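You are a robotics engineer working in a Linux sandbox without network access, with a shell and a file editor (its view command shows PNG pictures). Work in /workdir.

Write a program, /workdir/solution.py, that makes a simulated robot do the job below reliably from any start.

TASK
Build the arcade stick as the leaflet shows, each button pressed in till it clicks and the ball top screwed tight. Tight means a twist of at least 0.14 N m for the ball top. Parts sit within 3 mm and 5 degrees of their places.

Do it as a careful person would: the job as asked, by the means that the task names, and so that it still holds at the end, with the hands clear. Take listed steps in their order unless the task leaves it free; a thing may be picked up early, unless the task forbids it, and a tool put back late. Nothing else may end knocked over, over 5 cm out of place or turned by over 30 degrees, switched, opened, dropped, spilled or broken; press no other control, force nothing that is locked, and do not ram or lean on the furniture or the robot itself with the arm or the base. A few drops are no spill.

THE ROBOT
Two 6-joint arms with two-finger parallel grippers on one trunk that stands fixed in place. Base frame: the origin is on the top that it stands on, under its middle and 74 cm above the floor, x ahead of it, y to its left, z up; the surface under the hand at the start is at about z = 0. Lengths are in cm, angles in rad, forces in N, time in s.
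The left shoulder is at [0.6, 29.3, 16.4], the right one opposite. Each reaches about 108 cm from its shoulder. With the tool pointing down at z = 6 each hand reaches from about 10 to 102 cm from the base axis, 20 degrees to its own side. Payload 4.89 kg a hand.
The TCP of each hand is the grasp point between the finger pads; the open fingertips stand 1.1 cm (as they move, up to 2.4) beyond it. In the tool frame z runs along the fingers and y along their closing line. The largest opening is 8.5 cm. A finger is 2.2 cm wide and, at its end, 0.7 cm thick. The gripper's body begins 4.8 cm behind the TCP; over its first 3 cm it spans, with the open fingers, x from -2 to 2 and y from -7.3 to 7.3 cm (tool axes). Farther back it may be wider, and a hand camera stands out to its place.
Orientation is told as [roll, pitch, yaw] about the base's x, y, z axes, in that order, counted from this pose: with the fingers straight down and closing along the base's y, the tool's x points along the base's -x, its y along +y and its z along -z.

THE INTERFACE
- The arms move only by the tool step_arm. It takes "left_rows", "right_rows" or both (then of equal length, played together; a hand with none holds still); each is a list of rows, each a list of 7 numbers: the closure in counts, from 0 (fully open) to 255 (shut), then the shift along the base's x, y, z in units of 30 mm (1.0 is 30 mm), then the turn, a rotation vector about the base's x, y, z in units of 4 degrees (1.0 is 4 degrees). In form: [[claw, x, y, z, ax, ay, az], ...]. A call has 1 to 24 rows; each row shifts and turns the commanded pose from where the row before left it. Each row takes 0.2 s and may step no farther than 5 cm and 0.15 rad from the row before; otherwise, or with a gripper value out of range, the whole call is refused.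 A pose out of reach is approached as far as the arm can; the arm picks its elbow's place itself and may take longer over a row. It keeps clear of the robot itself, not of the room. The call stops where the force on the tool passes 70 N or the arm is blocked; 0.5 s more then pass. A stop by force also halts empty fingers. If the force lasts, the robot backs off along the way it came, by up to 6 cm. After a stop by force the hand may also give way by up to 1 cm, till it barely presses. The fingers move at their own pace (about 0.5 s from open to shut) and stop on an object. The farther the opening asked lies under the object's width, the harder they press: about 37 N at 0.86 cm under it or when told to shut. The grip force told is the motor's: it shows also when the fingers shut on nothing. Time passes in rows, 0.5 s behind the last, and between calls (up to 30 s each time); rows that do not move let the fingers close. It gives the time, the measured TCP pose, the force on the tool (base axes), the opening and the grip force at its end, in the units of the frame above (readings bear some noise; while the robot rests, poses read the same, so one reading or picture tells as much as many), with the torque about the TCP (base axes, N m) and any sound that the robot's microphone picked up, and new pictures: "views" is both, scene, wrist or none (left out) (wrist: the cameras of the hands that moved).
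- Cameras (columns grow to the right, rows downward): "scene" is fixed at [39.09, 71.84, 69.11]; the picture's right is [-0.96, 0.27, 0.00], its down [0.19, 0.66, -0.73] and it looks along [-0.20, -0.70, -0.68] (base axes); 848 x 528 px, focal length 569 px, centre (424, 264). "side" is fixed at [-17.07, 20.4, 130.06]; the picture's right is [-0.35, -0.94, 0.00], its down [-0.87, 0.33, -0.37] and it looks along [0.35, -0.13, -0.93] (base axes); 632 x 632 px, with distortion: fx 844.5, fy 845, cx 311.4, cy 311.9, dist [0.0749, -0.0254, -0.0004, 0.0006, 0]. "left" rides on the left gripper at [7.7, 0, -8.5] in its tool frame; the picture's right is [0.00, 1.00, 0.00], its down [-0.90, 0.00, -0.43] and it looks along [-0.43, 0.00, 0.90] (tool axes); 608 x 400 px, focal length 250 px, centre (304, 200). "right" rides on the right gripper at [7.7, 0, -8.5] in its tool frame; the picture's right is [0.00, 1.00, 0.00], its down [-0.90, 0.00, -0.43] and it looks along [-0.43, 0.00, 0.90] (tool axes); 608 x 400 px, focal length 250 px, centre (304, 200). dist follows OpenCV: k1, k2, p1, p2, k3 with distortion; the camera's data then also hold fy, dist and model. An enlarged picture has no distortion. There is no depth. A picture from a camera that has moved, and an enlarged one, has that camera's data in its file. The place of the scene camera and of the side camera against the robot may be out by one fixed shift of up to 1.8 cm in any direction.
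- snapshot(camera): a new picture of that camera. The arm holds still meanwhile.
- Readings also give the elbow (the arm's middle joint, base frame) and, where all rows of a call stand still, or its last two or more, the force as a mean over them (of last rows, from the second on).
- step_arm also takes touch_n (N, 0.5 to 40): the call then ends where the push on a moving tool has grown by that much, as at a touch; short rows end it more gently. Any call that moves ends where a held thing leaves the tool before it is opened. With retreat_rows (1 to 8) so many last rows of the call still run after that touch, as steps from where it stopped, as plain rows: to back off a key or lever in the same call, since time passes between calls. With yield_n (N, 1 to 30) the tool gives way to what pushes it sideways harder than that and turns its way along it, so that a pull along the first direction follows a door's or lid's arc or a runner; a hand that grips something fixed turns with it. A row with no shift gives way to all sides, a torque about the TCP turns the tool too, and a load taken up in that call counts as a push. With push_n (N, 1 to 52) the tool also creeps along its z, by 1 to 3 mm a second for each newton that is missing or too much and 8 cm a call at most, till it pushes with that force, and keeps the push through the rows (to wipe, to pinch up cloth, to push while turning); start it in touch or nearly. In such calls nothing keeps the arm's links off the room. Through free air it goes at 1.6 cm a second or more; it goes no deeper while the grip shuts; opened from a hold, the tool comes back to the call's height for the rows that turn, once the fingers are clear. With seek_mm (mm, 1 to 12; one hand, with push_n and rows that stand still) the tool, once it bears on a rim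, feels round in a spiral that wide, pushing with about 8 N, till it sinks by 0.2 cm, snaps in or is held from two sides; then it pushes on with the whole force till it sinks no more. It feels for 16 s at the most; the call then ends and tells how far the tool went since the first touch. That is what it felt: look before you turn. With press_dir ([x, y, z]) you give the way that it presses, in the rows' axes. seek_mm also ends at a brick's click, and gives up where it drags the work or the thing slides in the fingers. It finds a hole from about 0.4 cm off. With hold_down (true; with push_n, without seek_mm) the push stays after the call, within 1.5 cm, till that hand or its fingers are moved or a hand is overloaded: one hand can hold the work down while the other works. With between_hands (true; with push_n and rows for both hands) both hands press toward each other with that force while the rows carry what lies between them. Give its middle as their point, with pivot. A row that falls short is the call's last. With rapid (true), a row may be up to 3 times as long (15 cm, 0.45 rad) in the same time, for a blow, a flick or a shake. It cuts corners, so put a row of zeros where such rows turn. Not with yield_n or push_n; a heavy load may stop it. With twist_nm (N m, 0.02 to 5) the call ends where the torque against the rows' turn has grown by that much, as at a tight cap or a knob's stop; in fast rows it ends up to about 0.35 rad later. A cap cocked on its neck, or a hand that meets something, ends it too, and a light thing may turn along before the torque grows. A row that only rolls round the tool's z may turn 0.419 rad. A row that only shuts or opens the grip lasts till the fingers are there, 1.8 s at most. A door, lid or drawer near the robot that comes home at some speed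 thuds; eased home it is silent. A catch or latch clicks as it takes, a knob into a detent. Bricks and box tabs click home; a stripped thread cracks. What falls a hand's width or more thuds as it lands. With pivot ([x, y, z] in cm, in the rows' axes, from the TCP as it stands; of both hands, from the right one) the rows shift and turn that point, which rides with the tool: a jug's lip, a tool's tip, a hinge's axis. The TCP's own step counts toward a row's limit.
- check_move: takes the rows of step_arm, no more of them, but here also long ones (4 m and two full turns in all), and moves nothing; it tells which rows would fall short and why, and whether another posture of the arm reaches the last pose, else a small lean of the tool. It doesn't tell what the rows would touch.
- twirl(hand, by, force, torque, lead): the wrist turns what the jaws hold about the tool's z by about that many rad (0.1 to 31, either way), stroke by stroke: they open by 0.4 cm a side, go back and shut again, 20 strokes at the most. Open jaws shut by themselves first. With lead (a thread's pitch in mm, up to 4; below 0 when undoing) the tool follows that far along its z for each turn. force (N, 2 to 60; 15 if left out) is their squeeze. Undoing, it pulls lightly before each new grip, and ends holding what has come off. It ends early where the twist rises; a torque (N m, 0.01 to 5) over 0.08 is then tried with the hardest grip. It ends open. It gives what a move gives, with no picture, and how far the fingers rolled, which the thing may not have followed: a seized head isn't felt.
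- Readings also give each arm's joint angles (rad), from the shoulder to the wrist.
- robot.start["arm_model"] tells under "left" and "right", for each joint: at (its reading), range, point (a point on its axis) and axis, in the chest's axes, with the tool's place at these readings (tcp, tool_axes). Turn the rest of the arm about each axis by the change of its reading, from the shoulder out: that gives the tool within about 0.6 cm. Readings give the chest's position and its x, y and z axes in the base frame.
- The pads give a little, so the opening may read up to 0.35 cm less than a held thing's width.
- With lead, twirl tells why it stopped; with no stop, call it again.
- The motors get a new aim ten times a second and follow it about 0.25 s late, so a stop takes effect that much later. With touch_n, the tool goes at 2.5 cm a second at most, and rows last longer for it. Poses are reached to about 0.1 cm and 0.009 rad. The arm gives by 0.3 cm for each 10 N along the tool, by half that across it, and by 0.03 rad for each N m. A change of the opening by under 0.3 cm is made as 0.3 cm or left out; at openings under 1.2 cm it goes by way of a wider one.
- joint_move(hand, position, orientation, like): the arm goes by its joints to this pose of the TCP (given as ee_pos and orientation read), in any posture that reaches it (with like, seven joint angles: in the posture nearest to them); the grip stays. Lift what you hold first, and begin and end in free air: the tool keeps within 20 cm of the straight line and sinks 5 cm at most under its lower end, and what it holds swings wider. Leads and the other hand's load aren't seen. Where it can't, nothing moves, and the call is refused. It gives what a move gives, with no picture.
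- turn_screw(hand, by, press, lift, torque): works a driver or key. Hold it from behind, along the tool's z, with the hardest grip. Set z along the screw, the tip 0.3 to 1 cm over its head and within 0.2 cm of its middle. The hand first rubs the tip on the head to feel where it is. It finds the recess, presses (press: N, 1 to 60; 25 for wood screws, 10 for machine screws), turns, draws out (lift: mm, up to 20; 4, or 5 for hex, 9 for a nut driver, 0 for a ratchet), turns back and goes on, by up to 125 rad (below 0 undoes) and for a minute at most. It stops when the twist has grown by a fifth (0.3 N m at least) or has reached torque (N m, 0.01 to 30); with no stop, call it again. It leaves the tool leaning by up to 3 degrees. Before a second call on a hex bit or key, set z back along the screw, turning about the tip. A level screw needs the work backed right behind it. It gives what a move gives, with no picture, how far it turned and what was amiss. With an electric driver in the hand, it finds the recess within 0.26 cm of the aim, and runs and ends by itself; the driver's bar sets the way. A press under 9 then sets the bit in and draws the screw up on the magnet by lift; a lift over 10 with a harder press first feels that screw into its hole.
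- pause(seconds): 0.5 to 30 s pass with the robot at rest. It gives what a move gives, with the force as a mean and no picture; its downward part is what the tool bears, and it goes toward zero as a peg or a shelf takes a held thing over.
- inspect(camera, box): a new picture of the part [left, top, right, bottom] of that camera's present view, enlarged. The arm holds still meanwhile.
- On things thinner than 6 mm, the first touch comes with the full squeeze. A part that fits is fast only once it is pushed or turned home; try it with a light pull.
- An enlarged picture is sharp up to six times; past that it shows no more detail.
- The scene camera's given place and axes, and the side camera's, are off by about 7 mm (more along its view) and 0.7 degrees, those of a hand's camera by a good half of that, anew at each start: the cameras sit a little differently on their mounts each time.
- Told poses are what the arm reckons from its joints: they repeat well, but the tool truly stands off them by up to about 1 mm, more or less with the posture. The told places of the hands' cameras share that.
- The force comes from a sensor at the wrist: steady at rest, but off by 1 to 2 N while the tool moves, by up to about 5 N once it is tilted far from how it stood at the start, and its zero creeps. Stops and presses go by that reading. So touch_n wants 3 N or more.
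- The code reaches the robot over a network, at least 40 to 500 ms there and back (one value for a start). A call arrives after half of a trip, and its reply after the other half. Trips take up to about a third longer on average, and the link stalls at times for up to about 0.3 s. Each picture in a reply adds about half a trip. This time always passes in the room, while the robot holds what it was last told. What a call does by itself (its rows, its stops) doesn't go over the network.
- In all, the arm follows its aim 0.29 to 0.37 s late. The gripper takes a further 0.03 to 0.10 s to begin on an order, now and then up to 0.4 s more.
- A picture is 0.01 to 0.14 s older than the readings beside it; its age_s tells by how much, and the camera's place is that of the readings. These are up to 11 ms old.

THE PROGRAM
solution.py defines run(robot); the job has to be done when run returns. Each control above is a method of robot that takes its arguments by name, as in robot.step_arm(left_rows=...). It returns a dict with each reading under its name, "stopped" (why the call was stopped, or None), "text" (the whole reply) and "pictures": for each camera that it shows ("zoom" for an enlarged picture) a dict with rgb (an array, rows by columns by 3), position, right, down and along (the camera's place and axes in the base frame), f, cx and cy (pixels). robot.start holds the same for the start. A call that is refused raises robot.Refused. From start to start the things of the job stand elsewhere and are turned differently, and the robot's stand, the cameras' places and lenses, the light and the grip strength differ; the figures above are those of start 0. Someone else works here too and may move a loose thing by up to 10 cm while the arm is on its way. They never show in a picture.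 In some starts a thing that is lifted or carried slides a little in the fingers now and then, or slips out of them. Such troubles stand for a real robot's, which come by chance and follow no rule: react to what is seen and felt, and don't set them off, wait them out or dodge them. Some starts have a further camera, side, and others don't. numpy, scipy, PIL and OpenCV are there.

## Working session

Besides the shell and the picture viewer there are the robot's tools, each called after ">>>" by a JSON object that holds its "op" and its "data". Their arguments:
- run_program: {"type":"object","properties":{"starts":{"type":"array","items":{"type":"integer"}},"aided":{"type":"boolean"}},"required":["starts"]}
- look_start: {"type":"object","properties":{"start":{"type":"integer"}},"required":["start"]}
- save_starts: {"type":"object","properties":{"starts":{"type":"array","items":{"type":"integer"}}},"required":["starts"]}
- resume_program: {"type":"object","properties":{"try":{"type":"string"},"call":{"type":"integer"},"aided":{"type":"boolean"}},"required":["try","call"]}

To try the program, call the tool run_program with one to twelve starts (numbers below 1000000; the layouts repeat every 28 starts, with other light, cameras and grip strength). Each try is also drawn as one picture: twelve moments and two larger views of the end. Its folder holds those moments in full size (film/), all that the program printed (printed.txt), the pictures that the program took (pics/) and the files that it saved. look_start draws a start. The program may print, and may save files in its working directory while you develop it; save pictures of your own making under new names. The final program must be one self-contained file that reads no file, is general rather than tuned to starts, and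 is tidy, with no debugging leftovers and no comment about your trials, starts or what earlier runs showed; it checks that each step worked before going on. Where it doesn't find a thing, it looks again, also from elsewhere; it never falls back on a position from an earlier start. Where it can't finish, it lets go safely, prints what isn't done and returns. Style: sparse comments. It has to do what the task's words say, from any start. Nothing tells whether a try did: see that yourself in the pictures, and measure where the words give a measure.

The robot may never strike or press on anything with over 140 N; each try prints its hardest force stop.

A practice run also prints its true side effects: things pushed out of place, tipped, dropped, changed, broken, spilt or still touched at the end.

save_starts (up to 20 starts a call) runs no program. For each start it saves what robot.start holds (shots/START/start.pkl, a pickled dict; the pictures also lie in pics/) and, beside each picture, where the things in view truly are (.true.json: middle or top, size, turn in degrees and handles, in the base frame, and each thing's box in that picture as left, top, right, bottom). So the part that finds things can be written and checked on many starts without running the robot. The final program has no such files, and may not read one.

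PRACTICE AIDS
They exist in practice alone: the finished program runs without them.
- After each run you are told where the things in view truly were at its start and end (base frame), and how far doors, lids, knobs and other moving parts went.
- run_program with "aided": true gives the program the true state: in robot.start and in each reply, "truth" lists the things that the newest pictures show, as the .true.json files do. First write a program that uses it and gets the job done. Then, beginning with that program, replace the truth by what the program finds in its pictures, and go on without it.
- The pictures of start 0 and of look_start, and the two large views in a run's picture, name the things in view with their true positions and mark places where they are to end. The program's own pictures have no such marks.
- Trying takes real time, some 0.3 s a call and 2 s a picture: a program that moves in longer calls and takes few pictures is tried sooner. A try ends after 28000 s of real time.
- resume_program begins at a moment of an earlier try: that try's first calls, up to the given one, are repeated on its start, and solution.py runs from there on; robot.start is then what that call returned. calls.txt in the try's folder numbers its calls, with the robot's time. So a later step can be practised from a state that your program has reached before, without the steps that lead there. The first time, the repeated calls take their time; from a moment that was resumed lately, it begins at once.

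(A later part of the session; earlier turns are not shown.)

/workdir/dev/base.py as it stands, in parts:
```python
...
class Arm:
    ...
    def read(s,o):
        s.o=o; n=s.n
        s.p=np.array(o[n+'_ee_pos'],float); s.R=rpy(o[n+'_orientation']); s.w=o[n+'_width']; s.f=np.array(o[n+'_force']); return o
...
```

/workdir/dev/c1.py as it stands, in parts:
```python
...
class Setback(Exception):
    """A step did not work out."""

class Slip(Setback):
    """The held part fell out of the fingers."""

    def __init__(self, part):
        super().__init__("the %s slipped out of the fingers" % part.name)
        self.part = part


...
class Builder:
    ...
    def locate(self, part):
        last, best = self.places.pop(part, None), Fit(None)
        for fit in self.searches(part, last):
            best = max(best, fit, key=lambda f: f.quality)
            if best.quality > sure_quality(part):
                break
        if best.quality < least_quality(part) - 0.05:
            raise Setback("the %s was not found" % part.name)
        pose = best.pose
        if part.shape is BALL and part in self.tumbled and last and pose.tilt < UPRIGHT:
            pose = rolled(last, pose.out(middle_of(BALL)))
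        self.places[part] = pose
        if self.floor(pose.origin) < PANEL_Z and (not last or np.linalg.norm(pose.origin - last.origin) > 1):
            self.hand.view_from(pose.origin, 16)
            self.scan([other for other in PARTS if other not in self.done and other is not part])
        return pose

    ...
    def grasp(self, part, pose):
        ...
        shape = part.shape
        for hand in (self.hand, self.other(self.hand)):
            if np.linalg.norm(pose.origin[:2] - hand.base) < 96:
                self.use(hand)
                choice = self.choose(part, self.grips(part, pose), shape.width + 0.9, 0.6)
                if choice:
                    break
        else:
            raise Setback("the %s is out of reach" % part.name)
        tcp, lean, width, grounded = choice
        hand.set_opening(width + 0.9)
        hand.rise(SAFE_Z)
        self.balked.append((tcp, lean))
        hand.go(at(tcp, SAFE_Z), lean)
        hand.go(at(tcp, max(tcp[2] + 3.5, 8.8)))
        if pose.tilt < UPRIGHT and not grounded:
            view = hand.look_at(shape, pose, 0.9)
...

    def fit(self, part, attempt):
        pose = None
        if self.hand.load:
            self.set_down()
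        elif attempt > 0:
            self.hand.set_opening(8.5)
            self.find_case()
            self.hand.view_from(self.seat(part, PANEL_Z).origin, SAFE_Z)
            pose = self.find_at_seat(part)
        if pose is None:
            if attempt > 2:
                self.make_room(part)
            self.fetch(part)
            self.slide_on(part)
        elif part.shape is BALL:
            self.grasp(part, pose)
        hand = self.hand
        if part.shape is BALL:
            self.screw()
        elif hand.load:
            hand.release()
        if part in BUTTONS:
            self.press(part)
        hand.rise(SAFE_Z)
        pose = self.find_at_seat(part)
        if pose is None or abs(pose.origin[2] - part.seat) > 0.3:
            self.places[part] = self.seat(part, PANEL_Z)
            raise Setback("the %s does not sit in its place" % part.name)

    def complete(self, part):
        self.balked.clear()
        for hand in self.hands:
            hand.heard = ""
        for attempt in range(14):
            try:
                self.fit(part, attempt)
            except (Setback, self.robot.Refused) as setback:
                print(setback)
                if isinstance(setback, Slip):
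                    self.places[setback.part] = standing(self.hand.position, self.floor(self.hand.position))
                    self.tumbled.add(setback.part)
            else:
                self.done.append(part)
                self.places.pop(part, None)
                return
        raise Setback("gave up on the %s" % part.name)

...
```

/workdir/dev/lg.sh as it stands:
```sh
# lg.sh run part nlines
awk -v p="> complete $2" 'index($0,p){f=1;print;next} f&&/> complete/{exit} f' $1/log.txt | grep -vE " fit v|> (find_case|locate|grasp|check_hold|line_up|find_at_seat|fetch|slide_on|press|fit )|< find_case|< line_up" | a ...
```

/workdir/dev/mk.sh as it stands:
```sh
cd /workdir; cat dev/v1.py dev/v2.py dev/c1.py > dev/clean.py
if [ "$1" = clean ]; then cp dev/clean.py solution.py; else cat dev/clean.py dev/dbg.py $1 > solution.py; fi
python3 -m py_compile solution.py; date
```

>>> {"op": "run_program", "data": {"starts": [32,45,58,59,60,61], "aided": true}}

```text
start 32: the program ran to its end; ended at 1127 s after 1386 calls; force stops 0; side effects: none; picture: runs/027_start32/film.png
truly, at the start (base frame, cm): arcade stick case middle [26.8, 8.1, 4.3], turned -86.0 degrees; shaft sleeve middle [26.5, 39.4, 1.6], turned -100.0 degrees; dust washer middle [25.6, 34.1, 1.7], turned -100.0 degrees; large red button middle [31.2, -18.8, 1.9], turned -86.0 degrees; large yellow button middle [31.7, -24.4, 1.9], turned -86.0 degrees; large green button middle [25.0, -13.7, 1.9], turned -86.0 degrees; large blue button middle [25.9, -24.8, 1.9], turned -86.0 degrees; large orange button middle [23.6, -18.9, 1.9], turned 37.0 degrees; large purple button middle [30.8, -13.2, 1.9], turned -86.0 degrees; small white button middle [31.0, 30.3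, 1.9], turned -100.0 degrees; small teal button middle [32.0, 36.2, 1.9], turned -100.0 degrees; ball top middle [24.7, 29.0, 2.3], turned -100.0 degrees; button tray middle [28.7, -19.0, 1.5], turned -86.0 degrees; arcade stick leaflet middle [52.8, 1.4, 13.3], turned -78.0 degrees; lever tray middle [28.5, 33.8, 1.5], turned -100.0 degrees; orange t-shirt middle [29.8, -43.0, 3.0], its own corners (two of the hem, then the upper outer ends) [[22.1, -41.0, 0.2], [28.8, -45.9, 0.5], [28.6, -51.6, 0.1], [24.3, -34.1, 0.1]], the middle of its top edge [39.6, -45.5, 0.9], 18% lying open
truly, at the end (base frame, cm): 
the shaft sleeve slipped out of the fingers
the right arm was held up on its way
the right arm was held up on its way
the right arm was held up on its way
the right arm was held up on its way
the shaft sleeve is out of reach
the shaft sleeve is out of reach
the right arm was held up on its way
the right arm was held up on its way
the right arm was held up on its way
the right arm was held up on its way
the right arm was held up on its way
the right arm was held up on its way
the right arm was held up on its way
gave up on the shaft sleeve
the dust washer slipped out of the fingers
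the grip missed the dust washer
the fingers met something beside the dust washer
the grip missed the dust washer
the grip missed the dust washer
the grip missed the dust washer
the grip missed the dust washer
the grip missed the dust washer
the grip missed the dust washer
the grip missed the dust washer
the grip missed the dust washer
the grip missed the dust washer
the grip missed the dust washer
the grip missed the dust washer
gave up on the dust washer
not done: small white button, small teal button, large red button, large yellow button, large green button, large blue button, large orange button, large purple button, shaft sleeve, dust washer, ball top

start 45: the program ran to its end; ended at 2286 s after 2193 calls; force stops 0; side effects: none; picture: runs/027_start45/film.png
truly, at the start (base frame, cm): arcade stick case middle [23.0, 7.1, 4.3], turned 53.0 degrees; shaft sleeve middle [25.0, 38.2, 1.6], turned -90.0 degrees; dust washer middle [25.0, 32.8, 1.7], turned -90.0 degrees; large red button middle [30.6, -19.0, 1.9], turned -90.0 degrees; large yellow button middle [30.6, -24.6, 1.9], turned -90.0 degrees; large green button middle [24.8, -13.4, 1.9], turned -90.0 degrees; large blue button middle [24.8, -24.6, 1.9], turned -90.0 degrees; large orange button middle [24.8, -19.0, 1.9], turned -90.0 degrees; large purple button middle [30.6, -13.4, 1.9], turned -90.0 degrees; small white button middle [31.0, 30.0, 1.9], turned -90.0 degrees; small teal button middle [32.7, 40.2, 1.9], turned 47.0 degrees; ball top middle [25.0, 27.6, 2.3], turned -90.0 degrees; arcade stick leaflet middle [53.9, 7.2, 13.3], turned -88.0 degrees; button tray middle [28.0, -19.0, 1.5], turned -90.0 degrees; lever tray middle [28.0, 33.0, 1.5], turned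 -90.0 degrees; orange t-shirt middle [29.8, -43.0, 3.0], its own corners (two of the hem, then the upper outer ends) [[22.1, -41.0, 0.2], [28.8, -45.9, 0.5], [28.6, -51.6, 0.1], [24.3, -34.1, 0.1]], the middle of its top edge [39.6, -45.5, 0.9], 18% lying open
truly, at the end (base frame, cm): arcade stick case middle [23.0, 7.1, 4.3], turned 53.0 degrees; shaft sleeve middle [15.2, 39.9, 0.6], turned -96.0 degrees; dust washer middle [25.2, 35.8, 0.5], turned -20.0 degrees; large red button middle [30.6, -19.0, 1.9], turned -90.0 degrees; large yellow button middle [30.6, -24.6, 1.9], turned -90.0 degrees; large green button middle [24.8, -13.4, 1.9], turned -90.0 degrees; large blue button middle [24.8, -24.6, 1.9], turned -90.0 degrees; large orange button middle [24.8, -19.0, 1.9], turned -90.0 degrees; large purple button middle [30.6, -13.4, 1.9], turned -90.0 degrees; small white button middle [34.9, 31.4, 1.9], turned -72.0 degrees; small teal button middle [33.2, 41.8, 1.9], turned 68.0 degrees; ball top middle [29.6, 27.5, 2.3], turned -73.0 degrees; lever tray middle [30.9, 33.5, 1.5], turned -73.0 degrees; yellow cloth middle [29.0, 58.6, 1.6], its own corners [[26.5, 65.5, 0.1], [21.4, 57.2, 0.1], [34.4, 46.7, 0.1], [38.4, 64.5, 0.1]], 34% lying open; arcade stick leaflet middle [53.9, 7.2, 13.3], turned -88.0 degrees
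truly, parts that move: brown mailer right inner wall turns from 90 (shut) to 0 (open) degrees: 0 at the start, 0 to 0 on the way, 0 at the end
the shaft sleeve slipped out of the fingers
the shaft sleeve is out of reach
the shaft sleeve is out of reach
the shaft sleeve is out of reach
the shaft sleeve is out of reach
the shaft sleeve is out of reach
the shaft sleeve is out of reach
the shaft sleeve is out of reach
the shaft sleeve is out of reach
the shaft sleeve is out of reach
the shaft sleeve is out of reach
the shaft sleeve is out of reach
the shaft sleeve is out of reach
the shaft sleeve is out of reach
gave up on the shaft sleeve
the dust washer slipped out of the fingers
the grip missed the dust washer
the grip missed the dust washer
the grip missed the dust washer
the grip missed the dust washer
the dust washer slipped out of the fingers
the grip missed the dust washer
the grip missed the dust washer
the grip missed the dust washer
the grip missed the dust washer
the grip missed the dust washer
the grip missed the dust washer
the dust washer is out of reach
the dust washer slipped out of the fingers
gave up on the dust washer
not done: small white button, small teal button, large red button, large yellow button, large green button, large blue button, large orange button, large purple button, shaft sleeve, dust washer, ball top

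start 58: the program ran to its end; ended at 825 s after 553 calls; force stops 0; side effects: none; picture: runs/027_start58/film.png
truly, at the start (base frame, cm): arcade stick case middle [33.3, 5.5, 4.3], turned 90.0 degrees; shaft sleeve middle [28.7, 41.1, 1.6], turned 170.0 degrees; dust washer middle [25.1, 33.0, 1.7], turned -91.0 degrees; large red button middle [30.6, -19.0, 1.9], turned -90.0 degrees; large yellow button middle [30.6, -24.6, 1.9], turned -90.0 degrees; large green button middle [24.8, -13.4, 1.9], turned -90.0 degrees; large blue button middle [24.8, -24.6, 1.9], turned -90.0 degrees; large orange button middle [24.8, -19.0, 1.9], turned -90.0 degrees; large purple button middle [30.6, -13.4, 1.9], turned -90.0 degrees; small white button middle [31.0, 30.0, 1.9], turned -91.0 degrees; small teal button middle [31.2, 36.0, 1.9], turned -91.0 degrees; ball top middle [25.0, 27.8, 2.3], turned -91.0 degrees; button tray middle [28.0, -19.0, 1.5], turned -90.0 degrees; arcade stick leaflet middle [54.1, 7.7, 13.3], turned -89.0 degrees; lever tray middle [28.1, 33.1, 1.5], turned -91.0 degrees; orange t-shirt middle [29.8, -43.0, 3.0], its own corners (two of the hem, then the upper outer ends) [[22.1, -41.0, 0.2], [28.8, -45.9, 0.5], [28.6, -51.6, 0.1], [24.3, -34.1, 0.1]], the middle of its top edge [39.6, -45.5, 0.9], 18% lying open
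truly, at the end (base frame, cm): arcade stick case middle [33.3, 5.5, 4.3], turned 90.0 degrees; shaft sleeve middle [33.8, -2.2, 6.4], turned 108.0 degrees; dust washer middle [33.8, -2.2, 5.3], turned -107.0 degrees; large red button middle [30.6, -19.0, 1.9], turned -90.0 degrees; large yellow button middle [30.6, -24.6, 1.9], turned -90.0 degrees; large green button middle [24.8, -13.4, 1.9], turned -90.0 degrees; large blue button middle [24.8, -24.6, 1.9], turned -90.0 degrees; large orange button middle [24.8, -19.0, 1.9], turned -90.0 degrees; large purple button middle [30.6, -13.4, 1.9], turned -90.0 degrees; small white button middle [28.5, -0.7, 6.7], turned -103.0 degrees; small teal button middle [31.1, 35.9, 1.9], turned -86.0 degrees; ball top middle [37.8, 1.5, 6.9], turned -42.0 degrees; arcade stick leaflet middle [54.1, 7.7, 13.3], turned -89.0 degrees; button tray middle [28.0, -19.0, 1.5], turned -90.0 degrees; lever tray middle [27.8, 32.7, 1.5], turned -91.0 degrees; orange t-shirt middle [29.8, -43.0, 3.0], its own corners (two of the hem, then the upper outer ends) [[22.1, -41.0, 0.2], [28.8, -45.9, 0.5], [28.6, -51.6, 0.1], [24.3, -34.1, 0.1]], the middle of its top edge [39.6, -45.5, 0.9], 18% lying open
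the shaft sleeve slipped out of the fingers
the dust washer slipped out of the fingers
the fingers met something beside the dust washer
the dust washer is out of reach
the fingers met something beside the dust washer
the grip missed the dust washer
the grip missed the dust washer
the grip missed the dust washer
the fingers met something beside the dust washer
the grip missed the dust washer
the fingers met something beside the dust washer
the hand met something while setting down the ball top
the hand met something while setting down the ball top
the hand met something while setting down the ball top
not done: small white button, small teal button, large red button, large yellow button, large green button, large blue button, large orange button, large purple button, ball top

start 59: the program ran to its end; ended at 655 s after 516 calls; force stops 0; side effects: none; picture: runs/027_start59/film.png
truly, at the start (base frame, cm): arcade stick case middle [23.3, 3.6, 4.3], turned 175.0 degrees; shaft sleeve middle [29.2, 38.4, 1.6], turned -7.0 degrees; dust washer middle [26.0, 31.2, 1.7], turned -92.0 degrees; large red button middle [30.6, -19.0, 1.9], turned -90.0 degrees; large yellow button middle [30.6, -24.6, 1.9], turned -90.0 degrees; large green button middle [24.8, -13.4, 1.9], turned -90.0 degrees; large blue button middle [24.8, -24.6, 1.9], turned -90.0 degrees; large orange button middle [24.8, -19.0, 1.9], turned -90.0 degrees; large purple button middle [31.7, -13.7, 1.9], turned -123.0 degrees; small white button middle [31.9, 28.2, 1.9], turned -92.0 degrees; small teal button middle [32.1, 34.2, 1.9], turned -92.0 degrees; ball top middle [25.8, 26.0, 2.3], turned -92.0 degrees; arcade stick leaflet middle [54.3, 1.3, 13.3], turned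 -106.0 degrees; lever tray middle [29.0, 31.3, 1.5], turned -92.0 degrees; button tray middle [28.0, -19.0, 1.5], turned -90.0 degrees; orange t-shirt middle [29.8, -43.0, 3.0], its own corners (two of the hem, then the upper outer ends) [[22.1, -41.0, 0.2], [28.8, -45.9, 0.5], [28.6, -51.6, 0.1], [24.3, -34.1, 0.1]], the middle of its top edge [39.6, -45.5, 0.9], 18% lying open
truly, at the end (base frame, cm): arcade stick case middle [23.3, 3.6, 4.3], turned 175.0 degrees; shaft sleeve middle [31.1, 3.6, 6.4], turned 111.0 degrees; dust washer middle [31.1, 3.5, 5.3], turned -141.0 degrees; large red button middle [30.6, -19.0, 1.9], turned -90.0 degrees; large yellow button middle [30.6, -24.6, 1.9], turned -90.0 degrees; large green button middle [24.8, -13.4, 1.9], turned -90.0 degrees; large blue button middle [24.8, -24.6, 1.9], turned -90.0 degrees; large orange button middle [24.8, -19.0, 1.9], turned -90.0 degrees; large purple button middle [31.7, -13.7, 1.9], turned -123.0 degrees; small white button middle [31.9, 28.2, 1.9], turned -92.0 degrees; small teal button middle [32.1, 34.2, 1.9], turned -92.0 degrees; ball top middle [25.8, 26.0, 2.3], turned -92.0 degrees; arcade stick leaflet middle [54.3, 1.3, 13.3], turned -106.0 degrees; button tray middle [28.0, -19.0, 1.5], turned -90.0 degrees; lever tray middle [29.0, 31.3, 1.5], turned -92.0 degrees
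truly, parts that move: brown mailer right lid wing turns from 90 (shut) to 0 (open) degrees: 0 at the start, 0 to 0 on the way, 0 at the end
the shaft sleeve slipped out of the fingers
the shaft sleeve slipped out of the fingers
the dust washer slipped out of the fingers
the fingers met something beside the dust washer
the dust washer is out of reach
the grip missed the dust washer
the dust washer is out of reach
not done: small white button, small teal button, large red button, large yellow button, large green button, large blue button, large orange button, large purple button, ball top

start 60: the program ran to its end; ended at 1834 s after 2354 calls; force stops 0; side effects: none; picture: runs/027_start60/film.png
truly, at the start (base frame, cm): arcade stick case middle [26.8, 8.1, 4.3], turned -86.0 degrees; shaft sleeve middle [26.5, 39.4, 1.6], turned -100.0 degrees; dust washer middle [25.6, 34.1, 1.7], turned -100.0 degrees; large red button middle [31.2, -18.8, 1.9], turned -86.0 degrees; large yellow button middle [31.7, -24.4, 1.9], turned -86.0 degrees; large green button middle [25.0, -13.7, 1.9], turned -86.0 degrees; large blue button middle [25.9, -24.8, 1.9], turned -86.0 degrees; large orange button middle [23.6, -18.9, 1.9], turned 37.0 degrees; large purple button middle [30.8, -13.2, 1.9], turned -86.0 degrees; small white button middle [31.0, 30.3, 1.9], turned -100.0 degrees; small teal button middle [32.0, 36.2, 1.9], turned -100.0 degrees; ball top middle [24.7, 29.0, 2.3], turned -100.0 degrees; arcade stick leaflet middle [52.8, 1.4, 13.3], turned -78.0 degrees; lever tray middle [28.5, 33.8, 1.5], turned -100.0 degrees; game board middle [58.0, 23.0, 58.6], turned -90.0 degrees; button tray middle [28.7, -19.0, 1.5], turned -86.0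 degrees
truly, at the end (base frame, cm): arcade stick case middle [26.8, 8.1, 4.3], turned -86.0 degrees; shaft sleeve middle [16.5, 38.6, 0.6], turned -78.0 degrees; dust washer middle [14.8, 45.5, 0.1], turned -73.0 degrees; large red button middle [31.2, -18.8, 1.9], turned -86.0 degrees; large yellow button middle [31.7, -24.4, 1.9], turned -86.0 degrees; large green button middle [25.0, -13.7, 1.9], turned -86.0 degrees; large blue button middle [25.9, -24.8, 1.9], turned -86.0 degrees; large orange button middle [23.6, -18.9, 1.9], turned 37.0 degrees; large purple button middle [30.8, -13.2, 1.9], turned -86.0 degrees; small white button middle [30.6, 30.9, 1.9], turned -100.0 degrees; small teal button middle [31.6, 36.9, 1.9], turned -100.0 degrees; ball top middle [24.2, 29.6, 2.3], turned -99.0 degrees; game board middle [58.0, 23.0, 58.6], turned -90.0 degrees; heat sink middle [58.0, 25.0, 58.5], turned -90.0 degrees; arcade stick leaflet middle [52.8, 1.4, 13.3], turned -78.0 degrees; cooling fan middle [58.0, 25.0, 60.2], turned -90.0 degrees
the shaft sleeve slipped out of the fingers
the shaft sleeve is out of reach
the shaft sleeve is out of reach
the shaft sleeve is out of reach
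the shaft sleeve is out of reach
the shaft sleeve is out of reach
the shaft sleeve is out of reach
the shaft sleeve is out of reach
the shaft sleeve is out of reach
the shaft sleeve is out of reach
the shaft sleeve is out of reach
the shaft sleeve is out of reach
the shaft sleeve is out of reach
the shaft sleeve is out of reach
gave up on the shaft sleeve
the dust washer slipped out of the fingers
the grip missed the dust washer
the grip missed the dust washer
the fingers met something beside the dust washer
the fingers met something beside the dust washer
the grip missed the dust washer
the dust washer slipped out of the fingers
the grip missed the dust washer
the dust washer is out of reach
the dust washer is out of reach
the dust washer is out of reach
the dust washer is out of reach
the dust washer is out of reach
the dust washer is out of reach
gave up on the dust washer
not done: small white button, small teal button, large red button, large yellow button, large green button, large blue button, large orange button, large purple button, shaft sleeve, dust washer, ball top

start 61: the program ran to its end; ended at 6814 s after 3613 calls; force stops 0; side effects: none; picture: runs/027_start61/film.png
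truly, at the start (base frame, cm): arcade stick case middle [24.8, 6.0, 4.3], turned -102.0 degrees; shaft sleeve middle [25.0, 38.2, 1.6], turned -90.0 degrees; dust washer middle [25.0, 32.8, 1.7], turned -90.0 degrees; large red button middle [30.6, -19.0, 1.9], turned -90.0 degrees; large yellow button middle [30.6, -24.6, 1.9], turned -90.0 degrees; large green button middle [24.8, -13.4, 1.9], turned -90.0 degrees; large blue button middle [24.8, -24.6, 1.9], turned -90.0 degrees; large orange button middle [24.8, -19.0, 1.9], turned -90.0 degrees; large purple button middle [30.6, -13.4, 1.9], turned -90.0 degrees; small white button middle [31.0, 30.0, 1.9], turned -90.0 degrees; small teal button middle [31.8, 36.6, 1.9], turned 125.0 degrees; ball top middle [25.0, 27.6, 2.3], turned -90.0 degrees; button tray middle [28.0, -19.0, 1.5], turned -90.0 degrees; arcade stick leaflet middle [51.7, -0.3, 13.3], turned -95.0 degrees; orange t-shirt middle [29.8, -43.0, 3.0], its own corners (two of the hem, then the upper outer ends) [[22.1, -41.0, 0.2], [28.8, -45.9, 0.5], [28.6, -51.6, 0.1], [24.3, -34.1, 0.1]], the middle of its top edge [39.6, -45.5, 0.9], 18% lying open; lever tray middle [28.0, 33.0, 1.5], turned -90.0 degrees
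truly, at the end (base frame, cm): arcade stick case middle [24.8, 6.0, 4.3], turned -102.0 degrees; shaft sleeve middle [14.8, 38.6, 0.6], turned -88.0 degrees; dust washer middle [25.7, 13.8, 5.3], turned -37.0 degrees; large red button middle [30.6, -19.0, 1.9], turned -90.0 degrees; large yellow button middle [30.6, -24.6, 1.9], turned -90.0 degrees; large green button middle [24.8, -13.4, 1.9], turned -90.0 degrees; large blue button middle [24.8, -24.6, 1.9], turned -90.0 degrees; large orange button middle [24.8, -19.0, 1.9], turned -90.0 degrees; large purple button middle [30.6, -13.4, 1.9], turned -90.0 degrees; small white button middle [30.9, 30.1, 1.9], turned -90.0 degrees; small teal button middle [31.7, 36.7, 1.9], turned 125.0 degrees; ball top middle [24.9, 27.7, 2.3], turned -90.0 degrees; lever tray middle [27.9, 33.1, 1.5], turned -90.0 degrees; arcade stick leaflet middle [51.7, -0.3, 13.3], turned -95.0 degrees; button tray middle [28.0, -19.0, 1.5], turned -90.0 degrees
truly, parts that move: brown mailer right inner wall turns from 90 (shut) to 0 (open) degrees: 0 at the start, 0 to 0 on the way, 0 at the end
the shaft sleeve slipped out of the fingers
the shaft sleeve is out of reach
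the shaft sleeve is out of reach
the shaft sleeve is out of reach
the shaft sleeve is out of reach
the shaft sleeve is out of reach
the shaft sleeve is out of reach
the shaft sleeve is out of reach
the shaft sleeve is out of reach
the shaft sleeve is out of reach
the shaft sleeve is out of reach
the shaft sleeve is out of reach
the shaft sleeve is out of reach
the shaft sleeve is out of reach
gave up on the shaft sleeve
the dust washer slipped out of the fingers
the grip missed the dust washer
the dust washer is out of reach
the grip missed the dust washer
the dust washer is out of reach
the grip missed the dust washer
the dust washer is out of reach
the grip missed the dust washer
the dust washer is out of reach
not done: small white button, small teal button, large red button, large yellow button, large green button, large blue button, large orange button, large purple button, shaft sleeve, ball top
```

```bash
cd /workdir; for s in 32 45; do W=150 sh dev/lg.sh runs/027_start$s "dust" 900 | grep -E "SETB|< examine|< set_down|choose|touch|< grasp|> calib" | grep -v "q0.[0-4]" | sed 's/ax\[.*yaw[-0-9.]*) //; s/z\[.*//; s/{.touch_n.: 5.0}/T/' | sed -n 5,28p; echo; done
```

```text
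814 579 < examine P([21.01 35.56 0.87] q0.83 n0 TRUE [20.9, 35.6, 0.8] tilt 21 
828 588 choose [20.97 35.57 2.83] rpy [0. 0. 2.9] room 1.78 wrist z 27
831 601 T [21.01, 35.59, 3.15] F [-0.3, -0.8, 1.2] w 4.64 g 0.1 ['touch']
833 604 SETBACK the grip missed the dust washer
854 630 < examine P([20.92 35.76 0.86] q0.87 n0 TRUE [20.8, 35.8, 0.7] tilt 20 
860 630 choose [21.28 35.2 2.6 ] rpy [ 0. -0.15 -0.96] room 2.21 wrist z 27
864 643 T [21.27, 35.24, 7.72] F [-1.2, 0.1, -0.7] w 4.64 g 0.1 ['right hand out of reach, approached as far as the arm can: row 4 (row
864 643 SETBACK the fingers met something beside the dust washer
885 666 < examine P([20.99 35.71 0.65] q0.84 n0 TRUE [20.8, 35.8, 0.7] tilt 20 
929 666 choose [20.84 36.07 2.44] rpy [ 0. 0.3 -1.26] room 0.94 wrist z 23
933 684 T [20.92, 36.1, 2.8] F [0.5, 0.1, 1.7] w 4.64 g 0.1 ['touch']
935 687 SETBACK the grip missed the dust washer
956 712 < examine P([20.79 35.74 0.98] q0.83 n0 TRUE [20.6, 35.7, 0.9] tilt 25 
973 712 choose [21.29 35.66 2.86] rpy [ 0. 0.3 -0.15] room 0.87 wrist z 26
977 728 T [21.28, 35.65, 3.37] F [0.1, 0.9, 1.3] w 4.64 g 0.1 ['touch']
979 732 SETBACK the grip missed the dust washer
1000 755 < examine P([20.41 36.28 0.86] q0.83 n0 TRUE [20.3, 36.3, 0.7] tilt 20 
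1025 755 choose [20.92 36.2 2.73] rpy [ 0. 0.3 -0.16] room 1.19 wrist z 26
1029 772 T [20.96, 36.26, 3.28] F [0.4, 0.5, 0.3] w 4.67 g 0.0 ['touch']
1031 775 SETBACK the grip missed the dust washer
1052 799 < examine P([20.21 37.22 0.73] q0.90 n0 TRUE [20.0, 37.2, 0.7] tilt 18 
1086 799 choose [20.71 37.07 2.61] rpy [ 0. 0.3 -0.28] room 1.31 wrist z 26
1090 816 T [20.61, 37.13, 2.74] F [-0.5, 1.2, 0.4] w 4.73 g 0.2 ['touch']
1092 819 SETBACK the grip missed the dust washer

1531 1483 < examine P([21.36 39.14 0.97] q0.88 n0 TRUE [21.4, 39.0, 1.1] tilt 17 
1546 1496 choose [21.87 39.13 2.91] rpy [ 0. -0.45 3.12] room 0.84 wrist z 25
1550 1510 T [21.83, 39.11, 3.46] F [-1.5, -0.6, 2.1] w 4.68 g 0.0 ['touch']
1552 1518 SETBACK the grip missed the dust washer
1574 1555 < examine P([21.33 39.29 0.95] q0.89 n0 TRUE [21.4, 39.2, 1.1] tilt 18 
1601 1555 choose [21.86 39.28 2.88] rpy [ 0. -0.45 3.12] room 0.81 wrist z 25
1605 1570 T [21.86, 39.32, 3.45] F [-1.3, -0.8, 2.7] w 4.65 g 0.0 ['touch']
1607 1573 SETBACK the grip missed the dust washer
1629 1611 < examine P([21.52 38.98 0.9 ] q0.86 n0 TRUE [21.6, 38.8, 1.0] tilt 16 
1643 1611 choose [21.54 38.99 2.89] rpy [ 0. -0.45 2.35] room 0.59 wrist z 25
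1647 1627 T [21.51, 38.91, 3.23] F [-0.7, 0.0, 1.8] w 4.73 g 0.1 ['touch']
1649 1635 SETBACK the grip missed the dust washer
1670 1671 < examine P([21.75 39.19 0.89] q0.85 n0 TRUE [21.8, 39.0, 1.0] tilt 15 
1714 1671 choose [21.77 39.2 2.93] rpy [ 0. -0.45 2.35] room 0.63 wrist z 25
1718 1689 T [21.77, 39.2, 3.4] F [-0.6, -0.4, 1.4] w 4.73 g 0.1 ['touch']
1720 1696 SETBACK the grip missed the dust washer
1741 1733 < examine P([22.12 39.53 0.81] q0.85 n0 TRUE [22.2, 39.4, 0.9] tilt 13 
1762 1733 choose [22.08 39.5 2.91] rpy [ 0. -0.45 -2.73] room 0.84 wrist z 25
1766 1748 T [22.09, 39.54, 2.81] F [-1.0, 0.3, 1.4] w 4.73 g 0.1 ['touch']
1767 1754 < grasp None P([ 0.96 -0.01 1.85] ax[-0.236, 0.092, -0.967] yaw21.1)
1768 1755 SETBACK the dust washer slipped out of the fingers
1790 1793 < examine P([23.29 38.91 0.75] q0.89 n0 TRUE [23.3, 38.8, 0.9] tilt 11 
1803 1807 choose [23.12 38.85 2.87] rpy [ 0. -0.3 -2.82] room 2.67 wrist z 26
1807 1822 T [23.11, 38.84, 3.37] F [-1.0, -0.3, 0.4] w 4.73 g 0.0 ['touch']
```

```bash
cd /workdir && python3 - <<'P'
def sub(path, old, new):
    s=open(path).read(); assert s.count(old)==1, (path, old[:60], s.count(old)); open(path,'w').write(s.replace(old,new))
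c='dev/c1.py'
sub(c,'''class Slip(Setback):''','''class Lost(Setback):
    """A part could not be found or reached."""


class Slip(Setback):''')
sub(c,'raise Setback("the %s was not found" % part.name)','raise Lost("the %s was not found" % part.name)')
sub(c,'raise Setback("the %s is out of reach" % part.name)','raise Lost("the %s is out of reach" % part.name)')
sub(c,'''        for attempt in range(14):
            try:
                self.fit(part, attempt)
            except (Setback, self.robot.Refused) as setback:
                print(setback)
''','''        failures = 0
        while failures < 12:
            try:
                self.fit(part, failures)
            except (Setback, self.robot.Refused) as setback:
                print(setback)
                failures += 3 if isinstance(setback, Lost) else 1
''')
sub(c,'def fit(self, part, attempt):','def fit(self, part, failures):')
sub(c,'        elif attempt > 0:\n','        elif failures:\n')
sub(c,'            if attempt > 2:\n','            if failures > 2:\n')
P
grep -l "gave up" runs/019*/printed.txt; sh dev/mk.sh
```

```text
runs/019_start50/printed.txt
runs/019_start51/printed.txt
runs/019_start52/printed.txt
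runs/019_start56/printed.txt
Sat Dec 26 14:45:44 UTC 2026
```

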